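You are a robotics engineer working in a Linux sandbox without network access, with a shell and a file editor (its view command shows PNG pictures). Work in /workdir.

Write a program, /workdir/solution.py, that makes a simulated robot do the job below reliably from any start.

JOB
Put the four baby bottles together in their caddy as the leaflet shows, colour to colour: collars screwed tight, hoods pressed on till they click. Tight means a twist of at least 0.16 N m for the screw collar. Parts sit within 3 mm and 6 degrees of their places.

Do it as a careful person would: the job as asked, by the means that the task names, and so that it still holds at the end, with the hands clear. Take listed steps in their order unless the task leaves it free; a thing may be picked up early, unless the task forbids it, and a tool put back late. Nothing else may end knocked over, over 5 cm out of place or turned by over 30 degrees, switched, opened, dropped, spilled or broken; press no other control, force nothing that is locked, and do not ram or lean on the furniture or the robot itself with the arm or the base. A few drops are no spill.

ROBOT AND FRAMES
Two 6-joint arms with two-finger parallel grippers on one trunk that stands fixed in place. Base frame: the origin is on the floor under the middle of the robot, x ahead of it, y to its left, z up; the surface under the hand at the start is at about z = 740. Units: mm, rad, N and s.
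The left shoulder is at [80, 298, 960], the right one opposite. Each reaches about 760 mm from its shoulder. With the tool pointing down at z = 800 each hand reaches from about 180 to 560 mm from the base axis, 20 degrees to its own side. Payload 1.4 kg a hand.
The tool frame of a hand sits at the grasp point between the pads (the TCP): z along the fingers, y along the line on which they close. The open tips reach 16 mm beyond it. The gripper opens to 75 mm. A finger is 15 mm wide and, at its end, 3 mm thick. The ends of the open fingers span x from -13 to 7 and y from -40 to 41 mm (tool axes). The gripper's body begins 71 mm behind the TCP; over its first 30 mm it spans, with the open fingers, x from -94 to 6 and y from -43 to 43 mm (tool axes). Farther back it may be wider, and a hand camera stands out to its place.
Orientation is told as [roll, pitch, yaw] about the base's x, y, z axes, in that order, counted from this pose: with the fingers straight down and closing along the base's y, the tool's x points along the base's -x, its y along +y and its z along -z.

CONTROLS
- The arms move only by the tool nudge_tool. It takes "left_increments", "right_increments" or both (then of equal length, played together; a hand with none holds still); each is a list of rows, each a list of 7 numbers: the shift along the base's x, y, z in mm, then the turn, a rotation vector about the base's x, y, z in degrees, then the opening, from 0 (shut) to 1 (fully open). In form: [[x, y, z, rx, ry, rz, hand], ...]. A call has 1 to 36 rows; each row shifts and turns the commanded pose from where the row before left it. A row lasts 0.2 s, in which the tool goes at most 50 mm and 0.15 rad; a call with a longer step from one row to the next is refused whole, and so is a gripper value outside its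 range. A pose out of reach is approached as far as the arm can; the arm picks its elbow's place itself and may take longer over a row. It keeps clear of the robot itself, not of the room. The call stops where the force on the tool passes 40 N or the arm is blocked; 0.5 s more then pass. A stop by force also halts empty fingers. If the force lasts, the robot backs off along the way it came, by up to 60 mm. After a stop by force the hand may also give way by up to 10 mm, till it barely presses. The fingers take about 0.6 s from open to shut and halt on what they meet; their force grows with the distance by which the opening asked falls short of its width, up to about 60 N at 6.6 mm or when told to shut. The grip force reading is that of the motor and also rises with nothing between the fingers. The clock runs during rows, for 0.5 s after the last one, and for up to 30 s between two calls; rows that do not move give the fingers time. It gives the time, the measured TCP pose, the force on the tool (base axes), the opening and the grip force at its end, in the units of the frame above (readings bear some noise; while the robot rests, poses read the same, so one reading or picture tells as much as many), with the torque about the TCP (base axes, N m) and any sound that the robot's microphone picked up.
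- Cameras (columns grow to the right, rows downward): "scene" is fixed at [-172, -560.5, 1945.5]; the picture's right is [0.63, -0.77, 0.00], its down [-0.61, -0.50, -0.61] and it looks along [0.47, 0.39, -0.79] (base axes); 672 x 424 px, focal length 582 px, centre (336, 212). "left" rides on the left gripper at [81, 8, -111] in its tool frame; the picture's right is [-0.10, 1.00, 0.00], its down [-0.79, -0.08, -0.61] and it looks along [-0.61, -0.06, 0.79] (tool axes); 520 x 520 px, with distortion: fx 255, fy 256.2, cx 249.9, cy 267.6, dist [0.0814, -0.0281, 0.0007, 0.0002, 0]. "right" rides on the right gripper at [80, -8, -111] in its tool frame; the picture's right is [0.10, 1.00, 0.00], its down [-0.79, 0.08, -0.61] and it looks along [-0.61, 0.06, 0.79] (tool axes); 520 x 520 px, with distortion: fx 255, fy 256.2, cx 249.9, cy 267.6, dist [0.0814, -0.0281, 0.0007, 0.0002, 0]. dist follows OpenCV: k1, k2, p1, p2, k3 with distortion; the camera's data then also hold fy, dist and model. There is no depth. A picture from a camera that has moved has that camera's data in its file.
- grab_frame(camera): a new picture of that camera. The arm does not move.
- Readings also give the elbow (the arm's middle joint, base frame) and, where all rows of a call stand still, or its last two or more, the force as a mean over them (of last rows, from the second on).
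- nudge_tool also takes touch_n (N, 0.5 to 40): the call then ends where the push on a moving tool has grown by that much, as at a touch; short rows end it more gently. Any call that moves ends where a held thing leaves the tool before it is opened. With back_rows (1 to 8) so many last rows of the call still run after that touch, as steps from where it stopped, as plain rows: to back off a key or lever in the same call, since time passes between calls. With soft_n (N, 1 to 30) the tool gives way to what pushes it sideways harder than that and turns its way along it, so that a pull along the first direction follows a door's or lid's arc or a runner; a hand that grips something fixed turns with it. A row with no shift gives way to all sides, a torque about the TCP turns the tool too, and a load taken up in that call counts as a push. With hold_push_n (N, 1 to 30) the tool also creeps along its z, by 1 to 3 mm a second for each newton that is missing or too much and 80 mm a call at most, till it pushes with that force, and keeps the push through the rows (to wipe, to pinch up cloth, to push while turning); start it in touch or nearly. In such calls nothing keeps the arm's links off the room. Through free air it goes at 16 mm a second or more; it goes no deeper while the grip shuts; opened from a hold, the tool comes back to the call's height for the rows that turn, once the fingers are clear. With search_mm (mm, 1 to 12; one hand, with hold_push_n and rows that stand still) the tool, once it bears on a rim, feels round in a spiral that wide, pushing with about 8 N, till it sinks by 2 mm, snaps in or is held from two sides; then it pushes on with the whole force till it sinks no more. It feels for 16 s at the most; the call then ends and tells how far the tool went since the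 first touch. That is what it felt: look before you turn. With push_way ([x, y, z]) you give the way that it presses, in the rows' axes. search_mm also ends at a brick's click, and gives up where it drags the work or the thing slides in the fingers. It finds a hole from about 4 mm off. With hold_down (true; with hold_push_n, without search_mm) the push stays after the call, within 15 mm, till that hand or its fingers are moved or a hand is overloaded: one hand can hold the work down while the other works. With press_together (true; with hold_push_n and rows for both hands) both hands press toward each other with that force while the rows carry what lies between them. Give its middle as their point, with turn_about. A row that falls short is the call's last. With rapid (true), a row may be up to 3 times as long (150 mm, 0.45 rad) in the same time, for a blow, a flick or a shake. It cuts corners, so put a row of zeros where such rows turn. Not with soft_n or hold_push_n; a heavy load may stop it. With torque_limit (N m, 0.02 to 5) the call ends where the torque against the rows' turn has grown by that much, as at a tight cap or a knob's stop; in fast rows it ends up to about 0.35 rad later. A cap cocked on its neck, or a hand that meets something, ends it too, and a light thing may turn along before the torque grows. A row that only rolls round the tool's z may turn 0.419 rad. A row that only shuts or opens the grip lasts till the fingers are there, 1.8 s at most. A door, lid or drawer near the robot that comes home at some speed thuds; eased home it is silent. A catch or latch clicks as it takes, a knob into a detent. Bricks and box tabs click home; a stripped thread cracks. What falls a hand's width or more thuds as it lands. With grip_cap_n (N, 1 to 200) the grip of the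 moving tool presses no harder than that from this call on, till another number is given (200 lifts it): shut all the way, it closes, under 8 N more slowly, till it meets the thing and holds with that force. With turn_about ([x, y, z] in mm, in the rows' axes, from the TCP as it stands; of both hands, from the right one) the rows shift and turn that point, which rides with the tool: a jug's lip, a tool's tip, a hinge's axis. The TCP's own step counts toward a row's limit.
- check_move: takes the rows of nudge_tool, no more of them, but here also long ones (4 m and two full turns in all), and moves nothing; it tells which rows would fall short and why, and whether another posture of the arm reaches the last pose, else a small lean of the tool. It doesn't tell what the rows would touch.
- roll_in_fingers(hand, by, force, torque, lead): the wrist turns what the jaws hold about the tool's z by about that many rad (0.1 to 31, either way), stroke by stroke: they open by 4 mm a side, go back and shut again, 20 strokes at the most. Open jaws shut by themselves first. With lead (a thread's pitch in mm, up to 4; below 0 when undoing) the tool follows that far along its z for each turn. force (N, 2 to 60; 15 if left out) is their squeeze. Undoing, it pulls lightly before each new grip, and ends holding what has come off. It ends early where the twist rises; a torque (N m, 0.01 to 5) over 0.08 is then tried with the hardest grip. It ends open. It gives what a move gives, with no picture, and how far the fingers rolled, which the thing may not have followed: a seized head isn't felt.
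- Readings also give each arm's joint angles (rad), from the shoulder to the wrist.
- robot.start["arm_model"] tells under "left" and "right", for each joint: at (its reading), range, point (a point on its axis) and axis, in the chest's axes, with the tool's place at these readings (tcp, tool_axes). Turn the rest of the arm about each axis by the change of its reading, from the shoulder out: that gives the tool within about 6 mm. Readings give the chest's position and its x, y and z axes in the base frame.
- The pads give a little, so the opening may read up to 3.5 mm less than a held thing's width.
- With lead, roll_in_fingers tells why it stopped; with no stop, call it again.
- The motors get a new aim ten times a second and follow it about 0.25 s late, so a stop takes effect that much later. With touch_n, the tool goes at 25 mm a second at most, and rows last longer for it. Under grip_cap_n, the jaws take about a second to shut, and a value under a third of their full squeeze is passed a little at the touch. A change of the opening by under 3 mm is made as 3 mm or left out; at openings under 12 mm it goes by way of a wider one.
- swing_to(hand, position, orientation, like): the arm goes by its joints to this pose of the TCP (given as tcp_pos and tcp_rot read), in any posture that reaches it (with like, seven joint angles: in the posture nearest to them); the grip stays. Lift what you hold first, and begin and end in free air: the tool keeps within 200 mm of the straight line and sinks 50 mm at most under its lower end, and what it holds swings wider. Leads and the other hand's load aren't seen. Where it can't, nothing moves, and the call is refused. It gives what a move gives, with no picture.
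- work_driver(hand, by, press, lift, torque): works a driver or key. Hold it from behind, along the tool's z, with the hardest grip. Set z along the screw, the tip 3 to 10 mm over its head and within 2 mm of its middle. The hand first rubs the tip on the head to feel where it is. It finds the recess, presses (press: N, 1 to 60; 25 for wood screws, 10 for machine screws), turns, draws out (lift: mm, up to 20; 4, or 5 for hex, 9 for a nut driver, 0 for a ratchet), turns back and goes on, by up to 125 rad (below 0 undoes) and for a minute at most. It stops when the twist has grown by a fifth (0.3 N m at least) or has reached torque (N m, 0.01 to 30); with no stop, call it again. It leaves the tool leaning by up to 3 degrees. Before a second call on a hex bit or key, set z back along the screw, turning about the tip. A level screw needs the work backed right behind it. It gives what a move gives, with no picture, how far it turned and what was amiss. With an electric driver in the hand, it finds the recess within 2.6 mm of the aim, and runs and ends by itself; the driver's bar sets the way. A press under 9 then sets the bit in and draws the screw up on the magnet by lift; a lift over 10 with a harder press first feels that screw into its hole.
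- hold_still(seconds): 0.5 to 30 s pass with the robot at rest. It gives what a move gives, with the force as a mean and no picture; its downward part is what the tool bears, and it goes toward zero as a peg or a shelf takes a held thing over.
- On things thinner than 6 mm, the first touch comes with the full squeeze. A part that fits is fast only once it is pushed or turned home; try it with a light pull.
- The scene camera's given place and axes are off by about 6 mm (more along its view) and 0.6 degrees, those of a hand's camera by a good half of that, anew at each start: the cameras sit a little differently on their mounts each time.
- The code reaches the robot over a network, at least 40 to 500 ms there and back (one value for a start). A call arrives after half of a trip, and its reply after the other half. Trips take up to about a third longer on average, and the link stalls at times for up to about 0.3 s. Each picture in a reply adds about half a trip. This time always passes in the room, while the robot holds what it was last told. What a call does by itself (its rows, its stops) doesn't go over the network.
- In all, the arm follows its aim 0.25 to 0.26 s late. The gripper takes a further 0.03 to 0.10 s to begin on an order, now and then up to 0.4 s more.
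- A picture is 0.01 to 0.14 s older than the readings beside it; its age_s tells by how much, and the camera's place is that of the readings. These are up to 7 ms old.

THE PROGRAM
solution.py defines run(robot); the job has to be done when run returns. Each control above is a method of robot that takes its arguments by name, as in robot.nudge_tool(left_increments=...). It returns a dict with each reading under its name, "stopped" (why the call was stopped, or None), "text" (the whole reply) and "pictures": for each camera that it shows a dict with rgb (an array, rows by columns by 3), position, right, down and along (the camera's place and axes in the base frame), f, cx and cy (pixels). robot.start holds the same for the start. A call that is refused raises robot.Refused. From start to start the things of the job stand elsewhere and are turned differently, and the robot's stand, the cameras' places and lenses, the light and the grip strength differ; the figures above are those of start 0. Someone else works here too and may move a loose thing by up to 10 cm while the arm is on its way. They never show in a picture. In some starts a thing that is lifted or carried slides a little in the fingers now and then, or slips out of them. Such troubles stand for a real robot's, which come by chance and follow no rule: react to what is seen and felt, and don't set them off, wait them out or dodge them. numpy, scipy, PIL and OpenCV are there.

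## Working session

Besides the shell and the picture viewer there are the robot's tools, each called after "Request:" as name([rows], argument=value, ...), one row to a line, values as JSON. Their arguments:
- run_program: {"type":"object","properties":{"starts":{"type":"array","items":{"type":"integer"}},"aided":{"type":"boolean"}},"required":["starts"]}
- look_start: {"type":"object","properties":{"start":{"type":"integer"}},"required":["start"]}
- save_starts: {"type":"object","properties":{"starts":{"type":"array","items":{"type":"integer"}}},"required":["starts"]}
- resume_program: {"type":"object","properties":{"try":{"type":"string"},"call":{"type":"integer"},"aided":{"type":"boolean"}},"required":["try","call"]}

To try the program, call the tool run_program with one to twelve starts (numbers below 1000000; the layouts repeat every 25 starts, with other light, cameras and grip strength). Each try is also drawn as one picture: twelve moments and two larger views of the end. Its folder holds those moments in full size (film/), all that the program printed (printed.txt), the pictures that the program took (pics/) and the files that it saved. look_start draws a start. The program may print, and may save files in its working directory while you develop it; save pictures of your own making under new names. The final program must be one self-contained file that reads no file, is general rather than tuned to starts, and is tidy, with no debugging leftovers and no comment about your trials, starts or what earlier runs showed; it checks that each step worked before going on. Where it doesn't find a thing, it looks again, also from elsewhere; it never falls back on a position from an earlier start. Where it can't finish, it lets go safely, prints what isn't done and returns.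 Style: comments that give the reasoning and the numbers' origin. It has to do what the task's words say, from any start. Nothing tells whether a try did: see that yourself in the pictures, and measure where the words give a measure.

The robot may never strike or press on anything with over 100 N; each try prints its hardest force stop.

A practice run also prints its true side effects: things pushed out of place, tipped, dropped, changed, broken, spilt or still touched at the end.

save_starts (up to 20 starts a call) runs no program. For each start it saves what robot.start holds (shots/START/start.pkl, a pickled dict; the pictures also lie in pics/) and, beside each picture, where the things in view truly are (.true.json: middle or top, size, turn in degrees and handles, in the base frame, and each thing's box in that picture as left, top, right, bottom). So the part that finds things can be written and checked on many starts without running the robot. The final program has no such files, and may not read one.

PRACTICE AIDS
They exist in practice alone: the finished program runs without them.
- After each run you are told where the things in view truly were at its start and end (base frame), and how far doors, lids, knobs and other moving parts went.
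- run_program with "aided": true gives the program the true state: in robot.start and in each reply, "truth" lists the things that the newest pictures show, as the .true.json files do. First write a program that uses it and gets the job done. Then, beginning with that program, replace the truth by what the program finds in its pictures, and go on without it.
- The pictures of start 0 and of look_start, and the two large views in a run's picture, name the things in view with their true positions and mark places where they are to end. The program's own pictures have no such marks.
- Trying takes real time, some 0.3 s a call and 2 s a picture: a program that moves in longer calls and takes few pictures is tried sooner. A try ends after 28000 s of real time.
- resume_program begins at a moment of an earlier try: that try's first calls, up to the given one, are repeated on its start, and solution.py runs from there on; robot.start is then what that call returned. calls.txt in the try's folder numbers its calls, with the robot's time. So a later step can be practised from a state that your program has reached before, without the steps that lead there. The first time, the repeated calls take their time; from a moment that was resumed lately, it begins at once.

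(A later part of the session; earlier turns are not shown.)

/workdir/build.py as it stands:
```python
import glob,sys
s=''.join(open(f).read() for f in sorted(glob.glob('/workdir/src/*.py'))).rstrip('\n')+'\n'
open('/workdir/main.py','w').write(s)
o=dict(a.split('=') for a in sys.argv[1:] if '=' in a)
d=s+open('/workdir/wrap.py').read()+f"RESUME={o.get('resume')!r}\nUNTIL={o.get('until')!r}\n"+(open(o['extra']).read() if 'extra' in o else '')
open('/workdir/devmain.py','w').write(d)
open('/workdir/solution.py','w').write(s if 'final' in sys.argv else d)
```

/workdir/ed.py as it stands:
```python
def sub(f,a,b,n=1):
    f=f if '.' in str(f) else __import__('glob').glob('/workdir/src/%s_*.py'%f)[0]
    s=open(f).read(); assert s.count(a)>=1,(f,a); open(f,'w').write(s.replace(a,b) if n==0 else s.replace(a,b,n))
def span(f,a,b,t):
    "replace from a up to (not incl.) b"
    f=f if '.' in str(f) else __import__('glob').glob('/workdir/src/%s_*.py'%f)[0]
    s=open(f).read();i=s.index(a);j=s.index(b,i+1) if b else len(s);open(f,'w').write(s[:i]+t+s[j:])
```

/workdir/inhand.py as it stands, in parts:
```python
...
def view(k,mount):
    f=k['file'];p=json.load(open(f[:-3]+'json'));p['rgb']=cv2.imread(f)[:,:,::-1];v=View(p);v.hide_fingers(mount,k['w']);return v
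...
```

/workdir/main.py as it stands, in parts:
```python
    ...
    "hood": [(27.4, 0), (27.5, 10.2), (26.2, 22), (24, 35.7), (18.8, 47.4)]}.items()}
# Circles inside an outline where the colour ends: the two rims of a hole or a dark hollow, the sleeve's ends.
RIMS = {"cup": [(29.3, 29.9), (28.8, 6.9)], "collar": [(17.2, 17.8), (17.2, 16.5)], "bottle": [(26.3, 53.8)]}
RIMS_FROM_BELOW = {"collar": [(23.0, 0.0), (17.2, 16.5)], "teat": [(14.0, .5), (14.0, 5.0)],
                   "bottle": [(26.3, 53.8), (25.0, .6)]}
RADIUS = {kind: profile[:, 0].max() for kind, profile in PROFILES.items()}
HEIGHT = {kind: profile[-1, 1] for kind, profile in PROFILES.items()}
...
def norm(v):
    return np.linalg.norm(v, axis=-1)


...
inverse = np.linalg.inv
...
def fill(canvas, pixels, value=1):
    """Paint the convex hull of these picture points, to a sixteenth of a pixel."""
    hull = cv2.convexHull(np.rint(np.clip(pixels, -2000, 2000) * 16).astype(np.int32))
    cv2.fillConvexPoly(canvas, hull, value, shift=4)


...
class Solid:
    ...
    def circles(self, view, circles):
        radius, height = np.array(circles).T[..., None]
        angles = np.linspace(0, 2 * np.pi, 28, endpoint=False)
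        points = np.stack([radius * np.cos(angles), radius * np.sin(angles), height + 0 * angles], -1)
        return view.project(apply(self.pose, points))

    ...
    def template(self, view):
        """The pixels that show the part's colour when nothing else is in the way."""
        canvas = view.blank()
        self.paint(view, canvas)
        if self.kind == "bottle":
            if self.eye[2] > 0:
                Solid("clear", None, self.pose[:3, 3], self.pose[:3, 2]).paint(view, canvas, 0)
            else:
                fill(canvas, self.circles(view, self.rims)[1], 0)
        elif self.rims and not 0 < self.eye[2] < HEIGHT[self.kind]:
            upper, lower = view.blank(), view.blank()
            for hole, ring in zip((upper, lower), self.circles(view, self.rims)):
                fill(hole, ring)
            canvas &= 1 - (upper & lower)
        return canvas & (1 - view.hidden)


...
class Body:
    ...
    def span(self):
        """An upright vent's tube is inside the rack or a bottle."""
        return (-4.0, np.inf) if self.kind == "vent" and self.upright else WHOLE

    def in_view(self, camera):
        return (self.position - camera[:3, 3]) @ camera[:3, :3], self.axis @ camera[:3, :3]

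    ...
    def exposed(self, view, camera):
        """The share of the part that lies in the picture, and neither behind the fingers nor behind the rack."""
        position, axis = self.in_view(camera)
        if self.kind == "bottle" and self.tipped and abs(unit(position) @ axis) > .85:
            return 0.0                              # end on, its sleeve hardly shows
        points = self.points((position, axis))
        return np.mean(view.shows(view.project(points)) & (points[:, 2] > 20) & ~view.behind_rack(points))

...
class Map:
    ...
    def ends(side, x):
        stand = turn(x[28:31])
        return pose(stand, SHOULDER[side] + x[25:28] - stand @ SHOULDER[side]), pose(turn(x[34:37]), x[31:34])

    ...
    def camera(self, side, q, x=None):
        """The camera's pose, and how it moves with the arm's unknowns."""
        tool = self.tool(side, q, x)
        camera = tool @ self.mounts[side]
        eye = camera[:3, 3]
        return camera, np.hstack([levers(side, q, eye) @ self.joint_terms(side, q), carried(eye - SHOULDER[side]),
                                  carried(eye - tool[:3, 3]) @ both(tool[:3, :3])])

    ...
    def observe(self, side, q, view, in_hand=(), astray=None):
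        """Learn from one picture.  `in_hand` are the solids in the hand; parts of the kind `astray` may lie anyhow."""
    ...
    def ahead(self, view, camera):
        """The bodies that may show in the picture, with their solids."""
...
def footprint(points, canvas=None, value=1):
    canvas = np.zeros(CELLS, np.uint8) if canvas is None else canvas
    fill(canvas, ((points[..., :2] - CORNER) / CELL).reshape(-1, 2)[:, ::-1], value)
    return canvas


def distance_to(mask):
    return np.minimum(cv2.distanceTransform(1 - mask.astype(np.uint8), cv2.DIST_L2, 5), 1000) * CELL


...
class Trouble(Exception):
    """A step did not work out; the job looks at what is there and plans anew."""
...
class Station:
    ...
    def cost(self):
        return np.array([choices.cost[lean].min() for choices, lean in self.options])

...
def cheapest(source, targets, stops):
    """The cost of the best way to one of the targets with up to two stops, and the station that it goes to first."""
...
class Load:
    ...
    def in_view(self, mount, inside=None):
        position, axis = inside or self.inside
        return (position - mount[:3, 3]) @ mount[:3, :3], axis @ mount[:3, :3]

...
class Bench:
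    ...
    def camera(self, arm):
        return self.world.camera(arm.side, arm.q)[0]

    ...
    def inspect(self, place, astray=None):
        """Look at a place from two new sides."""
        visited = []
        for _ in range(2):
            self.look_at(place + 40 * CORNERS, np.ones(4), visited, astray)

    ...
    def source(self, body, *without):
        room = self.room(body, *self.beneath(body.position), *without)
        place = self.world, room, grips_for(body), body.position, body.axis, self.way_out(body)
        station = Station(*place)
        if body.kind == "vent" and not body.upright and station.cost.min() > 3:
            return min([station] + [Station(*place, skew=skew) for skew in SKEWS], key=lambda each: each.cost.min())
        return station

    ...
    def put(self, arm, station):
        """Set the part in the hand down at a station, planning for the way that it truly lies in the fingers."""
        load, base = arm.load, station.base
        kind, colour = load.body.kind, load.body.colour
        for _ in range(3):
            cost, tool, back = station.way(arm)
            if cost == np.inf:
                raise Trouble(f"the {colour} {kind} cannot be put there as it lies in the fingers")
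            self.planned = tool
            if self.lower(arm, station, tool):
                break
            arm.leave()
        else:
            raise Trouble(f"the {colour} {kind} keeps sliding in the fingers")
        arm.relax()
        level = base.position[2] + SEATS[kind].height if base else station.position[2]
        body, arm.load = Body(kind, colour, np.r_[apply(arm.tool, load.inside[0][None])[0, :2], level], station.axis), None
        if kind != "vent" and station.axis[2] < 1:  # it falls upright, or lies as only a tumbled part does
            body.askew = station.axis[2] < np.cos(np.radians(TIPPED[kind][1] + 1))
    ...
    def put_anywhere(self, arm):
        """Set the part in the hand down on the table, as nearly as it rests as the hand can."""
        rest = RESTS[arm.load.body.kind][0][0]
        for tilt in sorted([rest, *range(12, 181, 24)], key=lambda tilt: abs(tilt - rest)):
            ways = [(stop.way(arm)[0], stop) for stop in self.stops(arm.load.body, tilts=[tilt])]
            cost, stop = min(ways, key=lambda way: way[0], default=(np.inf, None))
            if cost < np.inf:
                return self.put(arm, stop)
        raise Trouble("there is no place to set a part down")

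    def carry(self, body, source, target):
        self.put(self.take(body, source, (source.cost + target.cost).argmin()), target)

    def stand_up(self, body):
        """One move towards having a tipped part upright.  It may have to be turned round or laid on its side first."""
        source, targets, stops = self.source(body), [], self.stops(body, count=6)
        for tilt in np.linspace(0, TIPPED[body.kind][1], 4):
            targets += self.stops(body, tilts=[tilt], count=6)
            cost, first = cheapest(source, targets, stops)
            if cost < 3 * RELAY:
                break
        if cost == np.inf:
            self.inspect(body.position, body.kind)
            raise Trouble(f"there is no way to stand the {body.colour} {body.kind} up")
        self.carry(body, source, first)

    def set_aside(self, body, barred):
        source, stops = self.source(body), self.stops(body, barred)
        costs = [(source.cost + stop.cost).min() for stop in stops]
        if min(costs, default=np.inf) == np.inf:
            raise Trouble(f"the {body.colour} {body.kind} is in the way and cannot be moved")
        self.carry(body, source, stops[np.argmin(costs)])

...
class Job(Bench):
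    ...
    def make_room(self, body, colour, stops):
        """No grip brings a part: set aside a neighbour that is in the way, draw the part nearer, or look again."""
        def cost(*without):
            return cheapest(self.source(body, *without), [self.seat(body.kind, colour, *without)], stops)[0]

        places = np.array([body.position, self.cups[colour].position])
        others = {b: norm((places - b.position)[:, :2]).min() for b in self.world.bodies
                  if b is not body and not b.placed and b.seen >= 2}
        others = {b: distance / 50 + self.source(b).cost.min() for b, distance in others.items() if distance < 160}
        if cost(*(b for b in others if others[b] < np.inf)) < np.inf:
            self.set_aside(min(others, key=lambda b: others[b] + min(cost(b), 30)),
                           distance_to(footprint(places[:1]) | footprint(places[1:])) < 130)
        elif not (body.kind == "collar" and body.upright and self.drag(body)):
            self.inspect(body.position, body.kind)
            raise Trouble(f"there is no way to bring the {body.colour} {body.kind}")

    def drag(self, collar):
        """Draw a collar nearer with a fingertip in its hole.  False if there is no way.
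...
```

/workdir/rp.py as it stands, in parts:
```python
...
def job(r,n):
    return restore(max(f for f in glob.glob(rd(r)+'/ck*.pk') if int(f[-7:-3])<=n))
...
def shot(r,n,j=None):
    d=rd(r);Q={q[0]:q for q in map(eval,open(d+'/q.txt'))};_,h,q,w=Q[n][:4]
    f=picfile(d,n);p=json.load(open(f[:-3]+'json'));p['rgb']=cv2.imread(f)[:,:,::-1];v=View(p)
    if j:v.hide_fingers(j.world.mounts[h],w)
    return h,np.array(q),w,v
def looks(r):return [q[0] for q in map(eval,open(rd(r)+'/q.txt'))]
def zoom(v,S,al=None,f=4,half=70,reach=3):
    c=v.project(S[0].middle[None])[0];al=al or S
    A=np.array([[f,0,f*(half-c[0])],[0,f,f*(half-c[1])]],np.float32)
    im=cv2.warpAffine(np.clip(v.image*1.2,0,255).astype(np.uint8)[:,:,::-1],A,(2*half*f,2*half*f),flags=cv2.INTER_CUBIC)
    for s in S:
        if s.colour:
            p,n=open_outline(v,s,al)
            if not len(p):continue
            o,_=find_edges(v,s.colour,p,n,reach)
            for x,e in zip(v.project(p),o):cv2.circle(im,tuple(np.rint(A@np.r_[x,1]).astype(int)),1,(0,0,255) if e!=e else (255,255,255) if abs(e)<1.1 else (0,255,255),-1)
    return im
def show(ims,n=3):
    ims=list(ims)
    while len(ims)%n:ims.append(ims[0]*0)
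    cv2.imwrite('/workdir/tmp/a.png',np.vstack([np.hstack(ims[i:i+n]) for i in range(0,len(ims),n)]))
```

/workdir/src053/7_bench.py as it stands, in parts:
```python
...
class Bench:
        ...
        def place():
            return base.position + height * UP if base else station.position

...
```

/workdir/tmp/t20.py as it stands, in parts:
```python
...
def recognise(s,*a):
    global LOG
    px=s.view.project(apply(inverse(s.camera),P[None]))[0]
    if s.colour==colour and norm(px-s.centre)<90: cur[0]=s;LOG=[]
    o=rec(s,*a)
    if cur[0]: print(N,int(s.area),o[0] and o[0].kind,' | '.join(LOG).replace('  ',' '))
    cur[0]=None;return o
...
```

```bash
cd /workdir; sed -i 's/norm(px-s.centre)<90/norm(px-s.centre)<40/' tmp/t20.py; ./py tmp/t20.py "('066_start36',666,686,'teat','tan',(482,158,758))" 0 2>&1 | grep -v '^ \|Trace\|Value' | cut -c1-330; ./py tmp/t20.py "('066_start42',975,1050,'teat','tan',(436,126,758))" 0 2>&1 | grep -v '^ \|Trace\|Value'| cut -c1-330
```

```text
668 703 teat t0>[482 148 739]t4 s0.53 n17 o0.85 | t86>[487 160 750]t94 s0.79 n44 o0.91 | t13>[462 144 771]t16 s0.59 n22 o0.89 | t114>[479 158 766]t115 s0.65 n46 o0.88 | t96>[485 160 753]t95 s0.70 n38 o0.91 | t0>[468 145 761]t13 s0.69 n24 o0.88
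670 1211 None t0>- | t94>[481 160 763]t114 s0.63 n32 o0.70 | t25>[478 149 758]t35 s0.65 n15 o0.76 | t33>[482 148 753]t32 s0.61 n14 o0.73 | t96>[481 160 765]t114 s0.62 n32 o0.72 | t107>[482 161 767]t113 s0.62 n35 o0.71 | t80>[481 160 758]t60 s0.76 n28 o0.82
672 1832 teat t0>- | t94>[481 160 762]t114 s0.59 n44 o0.70 | t86>- | t48>- | t28>[482 153 753]t52 s0.54 n27 o0.87 | t65>[484 155 753]t51 s0.80 n43 o0.90 | t33>[481 149 749]t52 s0.64 n21 o0.85
674 1240 teat t0>- | t51>[484 156 750]t54 s0.80 n48 o0.93 | t58>[484 157 752]t58 s0.82 n49 o0.93 | t25>- | t45>[484 156 751]t54 s0.80 n48 o0.93 | t48>[488 145 734]t51 s0.67 n34 o0.87 | t86>[480 160 766]t61 s0.69 n45 o0.91
676 1616 teat t0>- | t55>[481 156 752]t46 s0.75 n53 o0.88 | t37>[477 148 733]t40 s0.55 n29 o0.80 | t21>[481 155 748]t43 s0.79 n53 o0.90 | t69>[482 158 742]t58 s0.67 n44 o0.87 | t96>[482 160 769]t113 s0.73 n66 o0.77 | t25>-
678 1423 teat t0>- | t55>[482 157 756]t51 s0.82 n53 o0.92 | t58>[482 157 757]t51 s0.80 n52 o0.92 | t45>[483 156 754]t45 s0.77 n49 o0.91 | t25>[478 150 750]t25 s0.53 n25 o0.85 | t35>[483 156 751]t49 s0.89 n56 o0.92 | t48>[486 146 737]t53 s0.59 n33 o0.86
680 1625 teat t0>- | t52>[481 156 749]t47 s0.79 n56 o0.87 | t37>[477 148 728]t38 s0.52 n27 o0.78 | t96>[482 160 769]t113 s0.73 n67 o0.78 | t21>[481 155 744]t47 s0.75 n49 o0.88 | t69>[482 158 745]t57 s0.74 n50 o0.87 | t25>-
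682 1247 teat t0>- | t49>[484 156 749]t56 s0.82 n49 o0.93 | t58>[484 157 752]t58 s0.77 n46 o0.93 | t45>[484 156 750]t54 s0.82 n49 o0.93 | t25>- | t48>[487 145 734]t50 s0.68 n34 o0.85 | t86>[482 159 760]t60 s0.66 n43 o0.91
977 841 None t0>- | t119>- | t108>- | t93>- | t55>[428 125 750]t40 s0.63 n39 o0.77 | t127>-
979 769 None t0>-
981 517 None t0>[436 118 739]t2 s0.52 n25 o0.77 | t93>- | t119>- | t55>[429 130 756]t37 s0.61 n34 o0.82 | t108>- | t82>-
985 1500 None t0>- | t25>- | t64>- | t37>- | t52>- | t81>-
992 855 None t0>-
999 760 None t0>-
1011 1209 None t0>- | t91>- | t93>- | t108>- | t110>- | t84>[428 132 763]t101 s0.55 n51 o0.67
1013 94 None 
1015 1741 None t0>- | t110>- | t71>- | t116>- | t96>- | t88>-
1017 460 None 
1019 328 None t0>- | t150>- | t156>-
1021 403 None t0>[444 131 739]t2 s0.52 n17 o0.67 | t137>-
1028 244 None t0>[434 141 740]t1 s0.53 n16 o0.84
1041 891 teat t0>[439 120 740]t2 s0.74 n37 o0.88 | t0>[438 122 739]t16 s0.69 n40 o0.84 | t64>[438 119 742]t48 s0.71 n41 o0.90 | t52>- | t93>- | t91>[431 121 764]t76 s0.53 n34 o0.81
1043 1364 None t0>- | t0>- | t91>- | t110>- | t81>- | t84>[427 132 763]t101 s0.59 n54 o0.68 | t121>-
1045 1706 None t0>- | t0>- | t110>[444 126 758]t91 s0.50 n29 o0.76 | t71>- | t106>- | t108>- | t118>[426 132 765]t102 s0.51 n42 o0.66
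1047 1301 None t0>- | t0>-
1049 724 None t0>- | t0>- | t110>- | t81>- | t84>[429 132 759]t100 s0.60 n50 o0.76 | t129>- | t71>-
```

```bash
cd /workdir; cat > tmp/e.py <<'E'
from ed import *
sub(1,'''"teat": [(14.0, .5), (14.0, 5.0)],
                   "bottle": [(26.3, 53.8), (25.0, .6)]}''','''"bottle": [(26.3, 53.8), (25.0, .6)]}
HOLLOW = (14.0, .5)                                 # the rim of a teat's''')
sub(1,'''the two rims of a hole or a dark hollow, the sleeve's ends.''','''the two rims of a hole, the sleeve's ends.''')
sub(2,'''        elif self.rims and not 0 < self.eye[2]''','''        elif self.kind == "teat" and self.eye[2] < 0:           # its dark hollow may or may not pass for tan
            fill(canvas, self.circles(view, [HOLLOW])[0], 2)
            canvas = np.where(canvas == 2, view.masks["tan"], canvas)
        elif self.rims and not 0 < self.eye[2]''')
E
./py tmp/e.py; python3 build.py >/dev/null; time ./py tmp/t16.py 8 9 10 11;  ./py tmp/t20.py "('066_start36',666,686,'teat','tan',(482,158,758))" 0 2>&1 | grep -v '^ \|Trace\|Value' | cut -c1-330;
```

```text
start36 666 teat looks 10 hits 10 0.3s: 668:[480 159 765]t113/-104s1 670:[482 159 761]t113/-103s2 672:[482 159 761]t114/-103s3 674:[482 159 761]t114/-103s4 686:[482 159 761]t114/-103s10
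start42 975 teat looks 47 hits 16 0.4s: 981:[428 132 761]t100/-47s1 985:[428 132 761]t101/-46s2 992:[428 132 761]t102/-46s3 999:[428 132 761]t102/-46s4 1053:[428 132 761]t101/-46s16
start42 1181 teat looks 35 hits 2 0.5s: 1185:[429 133 760]t82/-54s1 1190:[430 131 761]t115/-47s1
start43 396 teat looks 23 hits 4 0.4s: 426:[509 -79 787]t156/-49s1 428:[509 -79 786]t156/-49s2 439:[509 -79 786]t156/-49s3 447:[509 -79 786]t156/-49s4
668 703 teat t0>[482 148 739]t4 s0.53 n17 o0.85 | t86>[487 160 750]t94 s0.79 n44 o0.91 | t13>[462 144 771]t16 s0.59 n22 o0.89 | t114>[479 158 766]t114 s0.77 n43 o0.93 | t96>[485 160 753]t95 s0.70 n38 o0.91 | t124>[472 138 783]t119 s0.50 n27 o0.83
672 1854 teat t0>- | t113>[481 160 763]t114 s0.74 n48 o0.90 | t96>[479 161 765]t115 s0.71 n46 o0.89 | t114>[480 160 763]t114 s0.72 n47 o0.90 | t148>- | t104>- | t94>-
real	0m26.261s
user	0m44.232s
sys	0m0.283s
```

```bash
cd /workdir; cat > tmp/t22.py <<'E'
from rp import *
ims=[]
for r,n0,n1,P in (('066_start36',666,686,(482,159,761)),('066_start42',975,1050,(428,132,761))):
    j=job(r,n0);k=0
    for n in [n for n in looks(r) if n0<n<=n1]:
        h,q,w,v=shot(r,n,j);v.in_rack=inverse(j.ground.rack)@j.world.camera(h,q)[0]
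        j.world.observe(h,q,v,[],'teat');cam=j.world.camera(h,q)[0]
        for b in j.world.bodies:
            if b.kind=='teat' and norm(b.position-P)<8 and b.seen>1 and k<8 and b.exposed(v,cam)>.9 and norm(b.in_view(cam)[0])<400:
                al=[s for ss in j.world.ahead(v,cam).values() for s in ss];S=j.world.ahead(v,cam)[b]
                im=zoom(v,S,al,f=5,half=36);cv2.putText(im,f'{n} {b.last==j.world.looks}',(3,15),0,.5,(0,255,255),1);ims.append(im);k+=1
show(ims[:4]+ims[-8:],4)
E
./py tmp/t22.py
```

```text
(no output)
```

View /workdir/tmp/a.png

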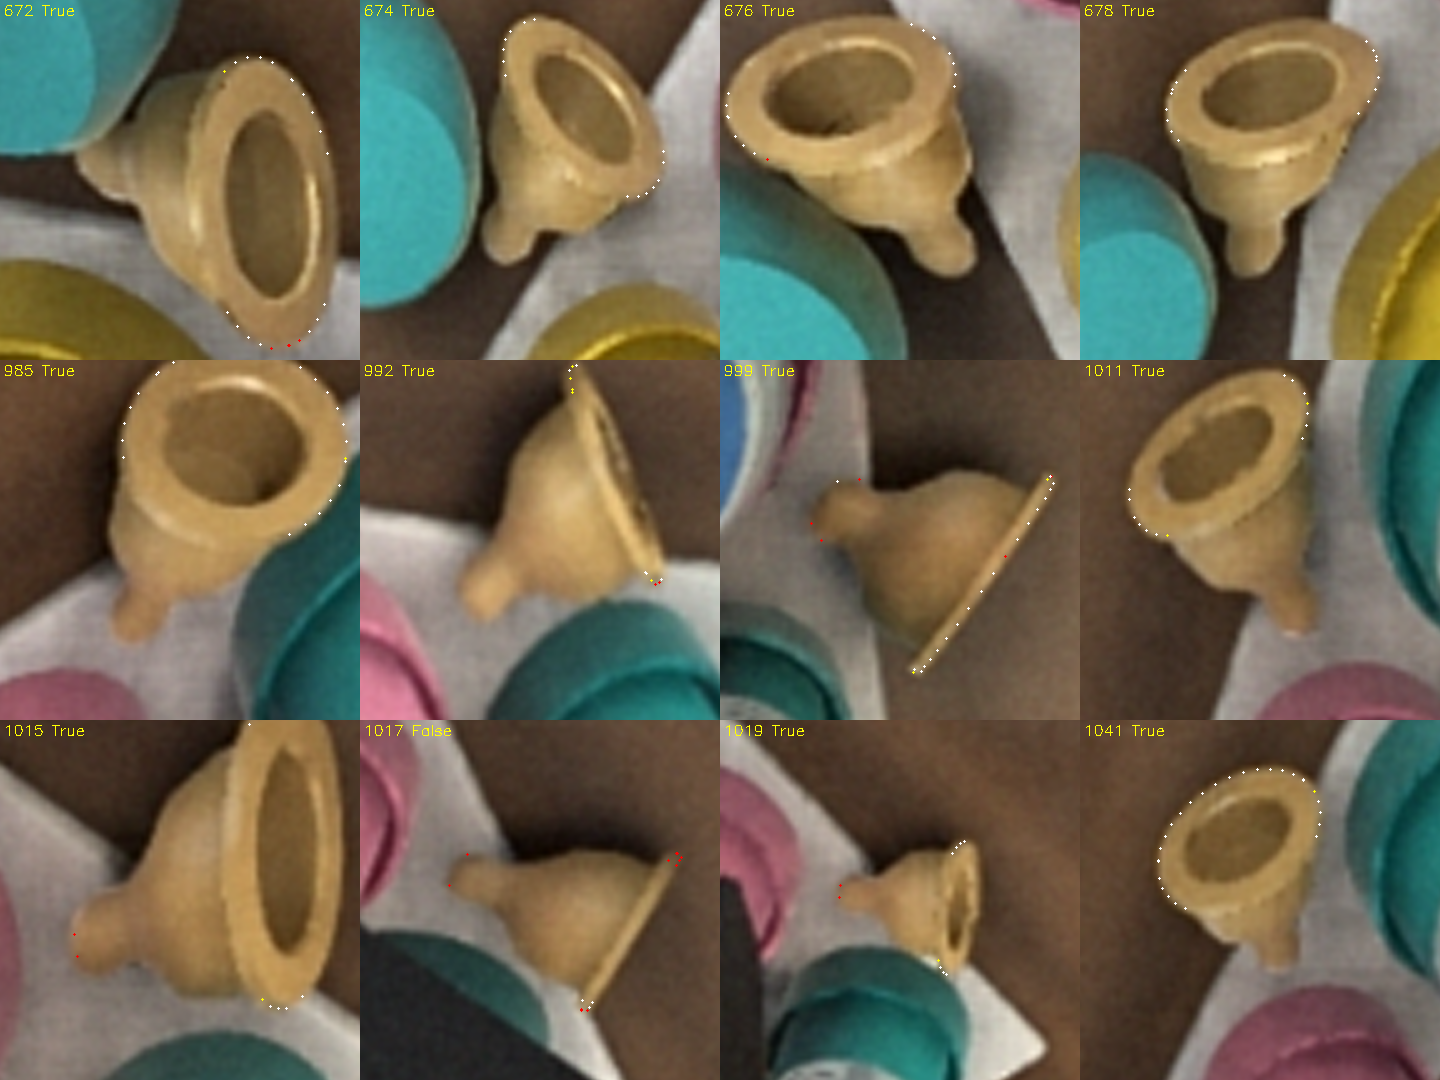

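```bash
cd /workdir; sed -i 's/al=\[s for ss in j.world.ahead(v,cam).values() for s in ss\];S=j.world.ahead(v,cam)\[b\]/A=j.world.ahead(v,cam);al=[s for ss in A.values() for s in ss];S=A[b]/' tmp/t22.py; sed -i 's/,1,(0,0,255) if e!=e/,2,(0,0,255) if e!=e/' rp.py; ./py tmp/t22.py
```

```text
(no output)
```

View /workdir/tmp/a.png

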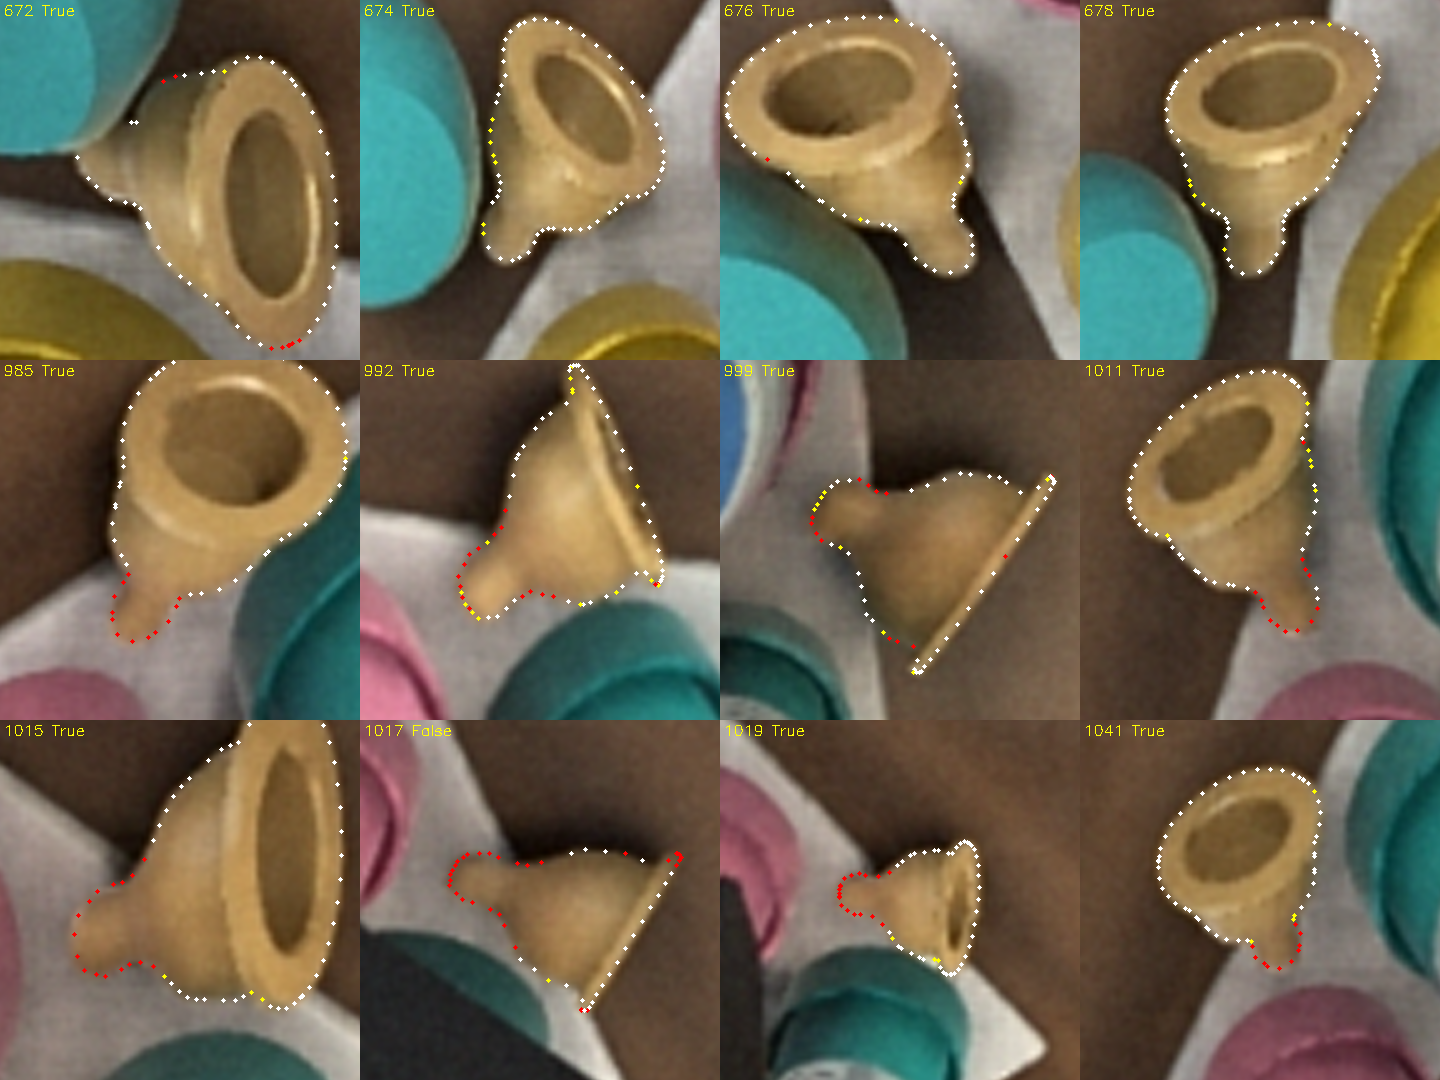

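```bash
cd /workdir; cat > tmp/e.py <<'E'
from ed import *
sub(7,'''        if cost == np.inf:
            self.inspect(body.position, body.kind)
            raise Trouble(f"there is no way to stand the {body.colour} {body.kind} up")
        self.carry(body, source, first)
''','''        if cost < np.inf:
            self.carry(body, source, first)
        elif not self.clear_round(body, lambda *without: cheapest(self.source(body, *without), targets, stops)[0]):
            self.inspect(body.position, body.kind)
            raise Trouble(f"there is no way to stand the {body.colour} {body.kind} up")

    def clear_round(self, body, cost, *places):
        """Set aside a neighbour of this part or these places.  False if the cost without all neighbours stays infinite."""
        places = np.array([body.position, *places])
        others = {b: norm((places - b.position)[:, :2]).min() for b in self.world.bodies
                  if b is not body and not b.placed and b.seen >= 2}
        others = {b: distance / 50 + self.source(b).cost.min() for b, distance in others.items() if distance < 160}
        if cost(*(b for b in others if others[b] < np.inf)) == np.inf:
            return False
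        self.set_aside(min(others, key=lambda b: others[b] + min(cost(b), 30)),
                       distance_to(sum(footprint(place[None]) for place in places) > 0) < 130)
        return True
''')
span(8,'''        places = np.array([body.position, self.cups[colour].position])
''','''            self.inspect(body.position, body.kind)
            raise Trouble(f"there is no way to bring''','''        if not (self.clear_round(body, cost, self.cups[colour].position)
                or body.kind == "collar" and body.upright and self.drag(body)):
''')
E
./py tmp/e.py; python3 build.py extra=tmp/x9.py; grep -n -B2 -A12 "def make_room" main.py; grep -n "make_room\|stand_up" wrap.py; cat src/6_plan.py
```

```text
2677-        return False
2678-
2679:    def make_room(self, body, colour, stops):
2680-        """No grip brings a part: set aside a neighbour that is in the way, draw the part nearer, or look again."""
2681-        def cost(*without):
2682-            return cheapest(self.source(body, *without), [self.seat(body.kind, colour, *without)], stops)[0]
2683-
2684-        if not (self.clear_round(body, cost, self.cups[colour].position)
2685-                or body.kind == "collar" and body.upright and self.drag(body)):
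2686-            self.inspect(body.position, body.kind)
2687-            raise Trouble(f"there is no way to bring the {body.colour} {body.kind}")
2688-
2689-    def drag(self, collar):
2690-        """Draw a collar nearer with a fingertip in its hole.  False if there is no way.
2691-
145:    hook(Bench, 'stand_up', lambda s, b: L(' STAND_UP', B(b)))
162:    hook(Job, 'make_room', lambda s, b, *a: L(' make_room', B(b)))

# --------------------------------------------------------------------------- grips and plans

class Grip:
    """A way to take a part: the fingers close square to its axis, and may lean and spin about it.

    `height` is where the pads' lowest corner comes on the part.  `leans` (degrees) is the range of
    the angle between the fingers and the axis; above 0 the camera's side goes down.  Under -48 the
    finger's wide back would come lower than its tip.  `width` is the opening that the grip reads, give
    or take `slack`, and `soft` the width at rest of a part that gives in it.  Outside `span` the held
    part lies in the hand's shadow or mirrors the room.
    """

    def __init__(self, height, leans, opening, width, force, depth=8.0, fits=True, soft=None, span=WHOLE, slack=4.5, top=np.inf):
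        self.height, self.opening, self.width, self.force = height, opening, width, force
        self.fits, self.soft, self.span, self.slack = fits, soft, span, slack
        self.depth = depth                          # the axis crosses the pads so far past the TCP
        self.top = top                              # coming from the part's foot, the pads go no higher than this
        self.leans = np.radians(np.concatenate([np.arange(a, b + 1, 6) for a, b in zip(leans[::2], leans[1::2])]))

    def tools(self, position, axis, spins, skew=0.0):
        """The tool's poses for all leans (rows) and spins (columns), turned by `skew` about the vertical."""
        rotation = about(1, -self.leans) @ DOWN
        corner = (16 - self.depth) * abs(np.cos(self.leans)) + 7.5 * abs(np.sin(self.leans))
        level = np.minimum(self.height + corner, np.where(abs(self.leans) > 1.2, self.top - corner, np.inf))
        own = pose(rotation, level[:, None] * UP - self.depth * rotation[..., 2])
        tools = along(position, axis) @ pose(about(2, spins), np.zeros(3)) @ own[:, None]
        return pose(about(2, skew) @ tools[..., :3, :3],
                    tools[..., :3, 3] + self.depth * tools[..., :3, 2] @ (np.eye(3) - about(2, skew).T))


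# The further grips (the bottle's neck, the vent's tube, the teat's nipple, the hood higher up) serve only to fetch.
GRIPS = {"bottle": [Grip(55, (-48, 78), 75, 52.8, 25), Grip(87, (66, 84), 64, 42, 25, 10, fits=False)],
         "vent": [Grip(2.7, (-48, 84), 36, 23.4, 15), Grip(-28, (-132, -78), 21, 8.5, 15, 11, fits=False),
                  Grip(-46, (-126, -36, 84, 126), 22, 8.5, 15, 11, fits=False)],
         "teat": [Grip(4.5, (-48, 66), 52, 28, 7, soft=33.8, span=(-1, 16), slack=7),
                  Grip(26, (30, 72), 34, 9, 8, 10, fits=False, soft=12.0)],
         "collar": [Grip(3, (-48, 60), 72, 52.5, 25)],
         "hood": [Grip(5, (-48, 66), 72, 50.5, 15, soft=54.7, span=(-1, 36)),
                  Grip(24, (42, 66), 70, 48, 15, fits=False, soft=52.0, span=(-1, 36))]}
# A part that has tipped over is taken round its middle, from any side.
ALL_ROUND = (-174, 180)
RIGHTING = {"bottle": [Grip(height, ALL_ROUND, 75, 52.8, 25, fits=False) for height in (38, 12)],
            "teat": [Grip(2, ALL_ROUND, 60, 30, 7, fits=False, soft=38.0, slack=10),
                     Grip(8, ALL_ROUND, 52, 28, 7, fits=False, soft=33.8, slack=10)],
            "collar": [Grip(2.5, ALL_ROUND, 72, 52.5, 25, fits=False, top=14)],
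            "hood": [Grip(8, ALL_ROUND, 72, 50, 15, fits=False, soft=54.0, slack=6),
                     Grip(22, ALL_ROUND, 70, 48, 15, fits=False, soft=52.0, slack=6)]}
# Where no hand gets square to a lying vent, its tube is taken askew: the fingers swing it round as they shut.
SKEWS = np.radians([-10, 10, -20, 20, -30, 30, -42, 42])
SPINS = np.radians(np.arange(0, 360, 7.5))
STANDOFF = 60.0                                     # from here the fingers are clear of any part that they will take
RELAY = 3.0                                         # what it costs to set a part down on the way


def grips_for(body):
    return (RIGHTING if body.tipped else GRIPS)[body.kind]


class Choices:
    """All ways for one arm to take one grip at one place, with what each costs (inf: impossible).

    `shifts` are further places, relative to this one, that the hand has to get to with the part.
    """

    def __init__(self, world, room, side, grip, position, axis, shifts=(), spins=SPINS, skew=0.0):
        self.side, self.grip = side, grip
        self.opening = grip.opening + 20 * abs(skew)    # a pad is up to 20 mm wide
        self.tools = grip.tools(position, axis, spins, skew)
        self.q = world.joints(side, self.tools)
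        self.cost = np.full(self.tools.shape[:2], np.inf)
        self.back = np.zeros(self.tools.shape[:2] + (3,))
        index = np.nonzero((margins(self.q) > 0).all(-1))
        if not len(index[0]) or skew and grip.fits:
            return
        tools = self.tools[index]

        # What is already in the hand may lie a little off the plan, and there is no other grip to choose.
        least_elbow, least_rest, least_clear = (.17, .03, 1) if isinstance(grip, Load) else (.2, .05, 3)

        def strain(tools):
            """Near a joint's end the arm cannot correct its aim, and near things it must not err."""
            postures = world.joints(side, tools)
            left = margins(postures)
            elbow, rest = left[:, 2], np.delete(left, 2, 1).min(1)
            clear = room.clearance(side, np.nan_to_num(postures), self.opening)
            cost = (np.maximum(.6 - elbow, 0) / .3) ** 2 + (np.maximum(.35 - elbow, 0) / .06) ** 2
            cost += (np.maximum(.2 - rest, 0) / .15) ** 2 + (np.maximum(12 - clear, 0) / 5) ** 2
            return np.where((elbow > least_elbow) & (rest > least_rest) & (clear >= least_clear), cost, np.inf)

        cost = np.max([strain(shifted(tools, shift)) for shift in [np.zeros(3), *shifts]], 0)
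        keep = np.isfinite(cost)
        index, tools, cost = tuple(i[keep] for i in index), tools[keep], cost[keep]
        # The hand comes and goes along its fingers, where the camera keeps the part in view, or else upright.
        backs = np.array([unit(UP / 2 - tools[:, :3, 2]), UP + 0 * tools[:, :3, 2]]) * STANDOFF
        extra = np.array([np.maximum(strain(shifted(tools, back / 2)), strain(shifted(tools, back))) for back in backs])
        extra[1] += .8
        self.back[index] = backs[extra.argmin(0), np.arange(len(tools))]
        eyes = apply(shifted(tools, self.back[index] / 2), MOUNT[side][None, :3, 3])
        view = room.distance(eyes + np.linspace(.15, .75, 7)[:, None] * (position + 10 * UP - eyes)).min(1)
        self.cost[index] = (np.maximum(cost, extra.min(0)) + 1.2 * (view < 4) + .08 * self.q[index][:, 5] ** 2
                            + .5 * np.arccos(-tools[:, 2, 2].clip(-1, 1)) ** 2
                            + grip.fits * .4 * (grip.leans[index[0]] - .25) ** 2 + 3 * abs(skew))
        for tool in room.shunned:
            distance, angle = gap(tools, tool)
            self.cost[index] += 4 * (distance < 30) * np.maximum(1 - angle / .8, 0)

    def best(self, lean):
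        """For a lean: the least cost, the tool's pose, and the shift that takes it clear of the part."""
        spin = self.cost[lean].argmin()
        return self.cost[lean, spin], self.tools[lean, spin], self.back[lean, spin]


class Station:
    """A place where a part is, or could be put, with the cheapest way there for each arm, grip and lean."""

    def __init__(self, world, room, grips, position, axis, shifts, base=None, skew=0.0):
        self.world, self.room, self.grips = world, room, grips
        self.position, self.axis, self.shifts, self.skew = position, axis, shifts, skew
        self.base = base                            # the cup or bottle, if this is a seat

    def choices(self, side, grip):
        choices = Choices(self.world, self.room, side, grip, self.position, self.axis, self.shifts, skew=self.skew)
        if self.base:                               # leaning by more than 66 degrees, the camera is too low to see a seat
            choices.cost[(grip.leans > 1.2 + .1 * isinstance(grip, Load)) | (not grip.fits)] = np.inf
        return choices

    @cached_property
    def options(self):
        ways = [self.choices(side, grip) for side in SIDE for grip in self.grips]
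        return [(choices, lean) for choices in ways for lean in range(len(choices.cost))]

    @cached_property
    def cost(self):
        return np.array([choices.cost[lean].min() for choices, lean in self.options])

    def way(self, arm):
        """The best way here for the part in this arm's hand, as it lies there now."""
        return self.choices(arm.side, arm.load).best(0)


def cheapest(source, targets, stops):
    """The cost of the best way to one of the targets with up to two stops, and the station that it goes to first."""
    ends = np.array([target.cost for target in targets])
    totals = (source.cost + ends).min(1)
    if stops:
        costs = np.array([stop.cost for stop in stops])
        onward = (costs + ends.min(0)).min(1) + RELAY
        onward = np.minimum(onward, ((costs[:, None] + costs).min(2) + onward).min(1) + RELAY)
        totals = np.r_[totals, (costs + source.cost).min(1) + onward]
    return totals.min(), (targets + stops)[totals.argmin()]


def aimed(tool, inside, position, axis):
    """The pose nearest to `tool` in which a part, lying in the hand as `inside`, is at this place."""
    rotation = turn(swing(tool[:3, :3] @ inside[1], axis)) @ tool[:3, :3]
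    return pose(rotation, position - rotation @ inside[0])


# How far a part may have pivoted between the pads, and slid along them, and still be held.
PIVOTS = np.radians(np.arange(-63, 64, 7))
SLIDES = np.array([(x, 0, z) for x in range(-20, 21, 2) for z in range(-20, 21, 2)], float)


class Load:
    """A part in the hand, and how it lies there (tool axes).  To the planner it is a grip with a single lean."""

    def __init__(self, body, grip, tool):
        self.body, self.grip, self.opening, self.fits = body, grip, grip.opening, grip.fits
        self.pads, self.bumps = np.array([0, 0, grip.depth]), 0
        position, axis = body.in_view(tool)
        square = turn(swing(axis, unit(axis * (1, 0, 1))))      # the fingers centre it and turn it square
        self.inside = self.anchor = (self.pads + square @ (position - self.pads)) * (1, 0, 1), square @ axis

    @property
    def leans(self):
        return np.arctan2(self.inside[1][:1], -self.inside[1][2:])

    def tools(self, position, axis, spins, skew):
        return (along(position, axis) @ pose(about(2, spins), np.zeros(3)) @ inverse(along(*self.inside)))[None]

    def in_view(self, mount, inside=None):
        position, axis = inside or self.inside
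        return (position - mount[:3, 3]) @ mount[:3, :3], axis @ mount[:3, :3]

    def fitted(self, view, mount, others, start, looseness):
        """The sighting and the pose that it gives, if the part may have slid along the pads and pivoted between them."""
        (position, axis), into = start, both(mount[:3, :3].T)
        lever = carried(position - self.pads)
        covariance = lever @ np.diag(np.square([looseness, .4, looseness, .015, .035 * looseness, .015])) @ lever.T
        guess = self.in_view(mount, start)
        sighting = sight(view, self.body.layers, *guess, others, into @ covariance @ into.T, 6, self.grip.span)
        if not sighting:
            return None, None
        sighting.blur(.2, .01)
        rows = sighting.rows @ into
        change = covariance @ rows.T @ np.linalg.solve(rows @ covariance @ rows.T + np.eye(5), sighting.misfit(*guess))
        return sighting, (position + change[:3], turn(change[3:]) @ axis)

    def guesses(self, view, mount, up):
        """Up to three poses whose outline parts the colour from the rest much better than the known one's does.

        A part slides down by its weight, or up when it meets something, but hardly sideways.
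        """
        (position, axis), insides, contrasts = self.anchor, [], []
        for pivot in about(1, PIVOTS):
            insides.append((self.pads + pivot @ (position - self.pads), pivot @ axis))
            points, normals = solids_of(self.body.layers, *self.in_view(mount, insides[-1]), self.grip.span)[0].outline(3)
            points = points + (SLIDES @ mount[:3, :3])[:, None]
            inner, outer = (view.coloured(self.body.colour, view.project(points + way * normals), np.nan) for way in (-1.5, 1.5))
            contrasts.append([np.nansum(inner - outer, 1), np.isfinite(inner - outer).sum(1) + 8])
        # Eight points more count for the known pose and against any other: a short outline proves nothing.
        sums, counts = np.swapaxes(contrasts, 0, 1)
        known = ((sums + 8) / counts)[len(PIVOTS) // 2, norm(SLIDES) < 2.5].max()
        fits = sums / counts - norm(SLIDES) / 300 - norm(cross(SLIDES, up)) / 40 - abs(PIVOTS[:, None]) / 10
        return [(insides[i][0] + SLIDES[fits[i].argmax()], insides[i][1])
                for i in np.argsort(-fits.max(1))[:3] if fits[i].max() > known]

    def check(self, view, mount, width, up, others):
        """Measure how the part lies in the hand (`up` is in tool axes).  False if it is not seen there."""
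        plain = view.without([other for other in others if other.colour == self.body.colour])
        if self.grip.soft:                          # the pads give about 1.3 mm
            view, plain = (each.squeezed(mount, min(1, (width + 1.3) / self.grip.soft)) for each in (view, plain))
        still, here = self.fitted(view, mount, others, self.anchor, 1)
        slides = [self.fitted(view, mount, others, start, 1.5) for start in self.guesses(plain, mount, up)]
        slides = [(slid.support * slid.count, there) for slid, there in slides
                  if slid and slid.count > 30 and slid.support > max(.7, still.support if still else 0)]
        if slides:
            self.inside = self.anchor = max(slides, key=lambda slide: slide[0])[1]
        elif still:
            self.inside = here
        return bool(slides or still)
```

```bash
cd /workdir; grep -n "until" build.py wrap.py | head -5; python3 build.py extra=tmp/x9.py until=teat
```

```text
build.py:5:d=s+open('/workdir/wrap.py').read()+f"RESUME={o.get('resume')!r}\nUNTIL={o.get('until')!r}\n"+(open(o['extra']).read() if 'extra' in o else '')
```

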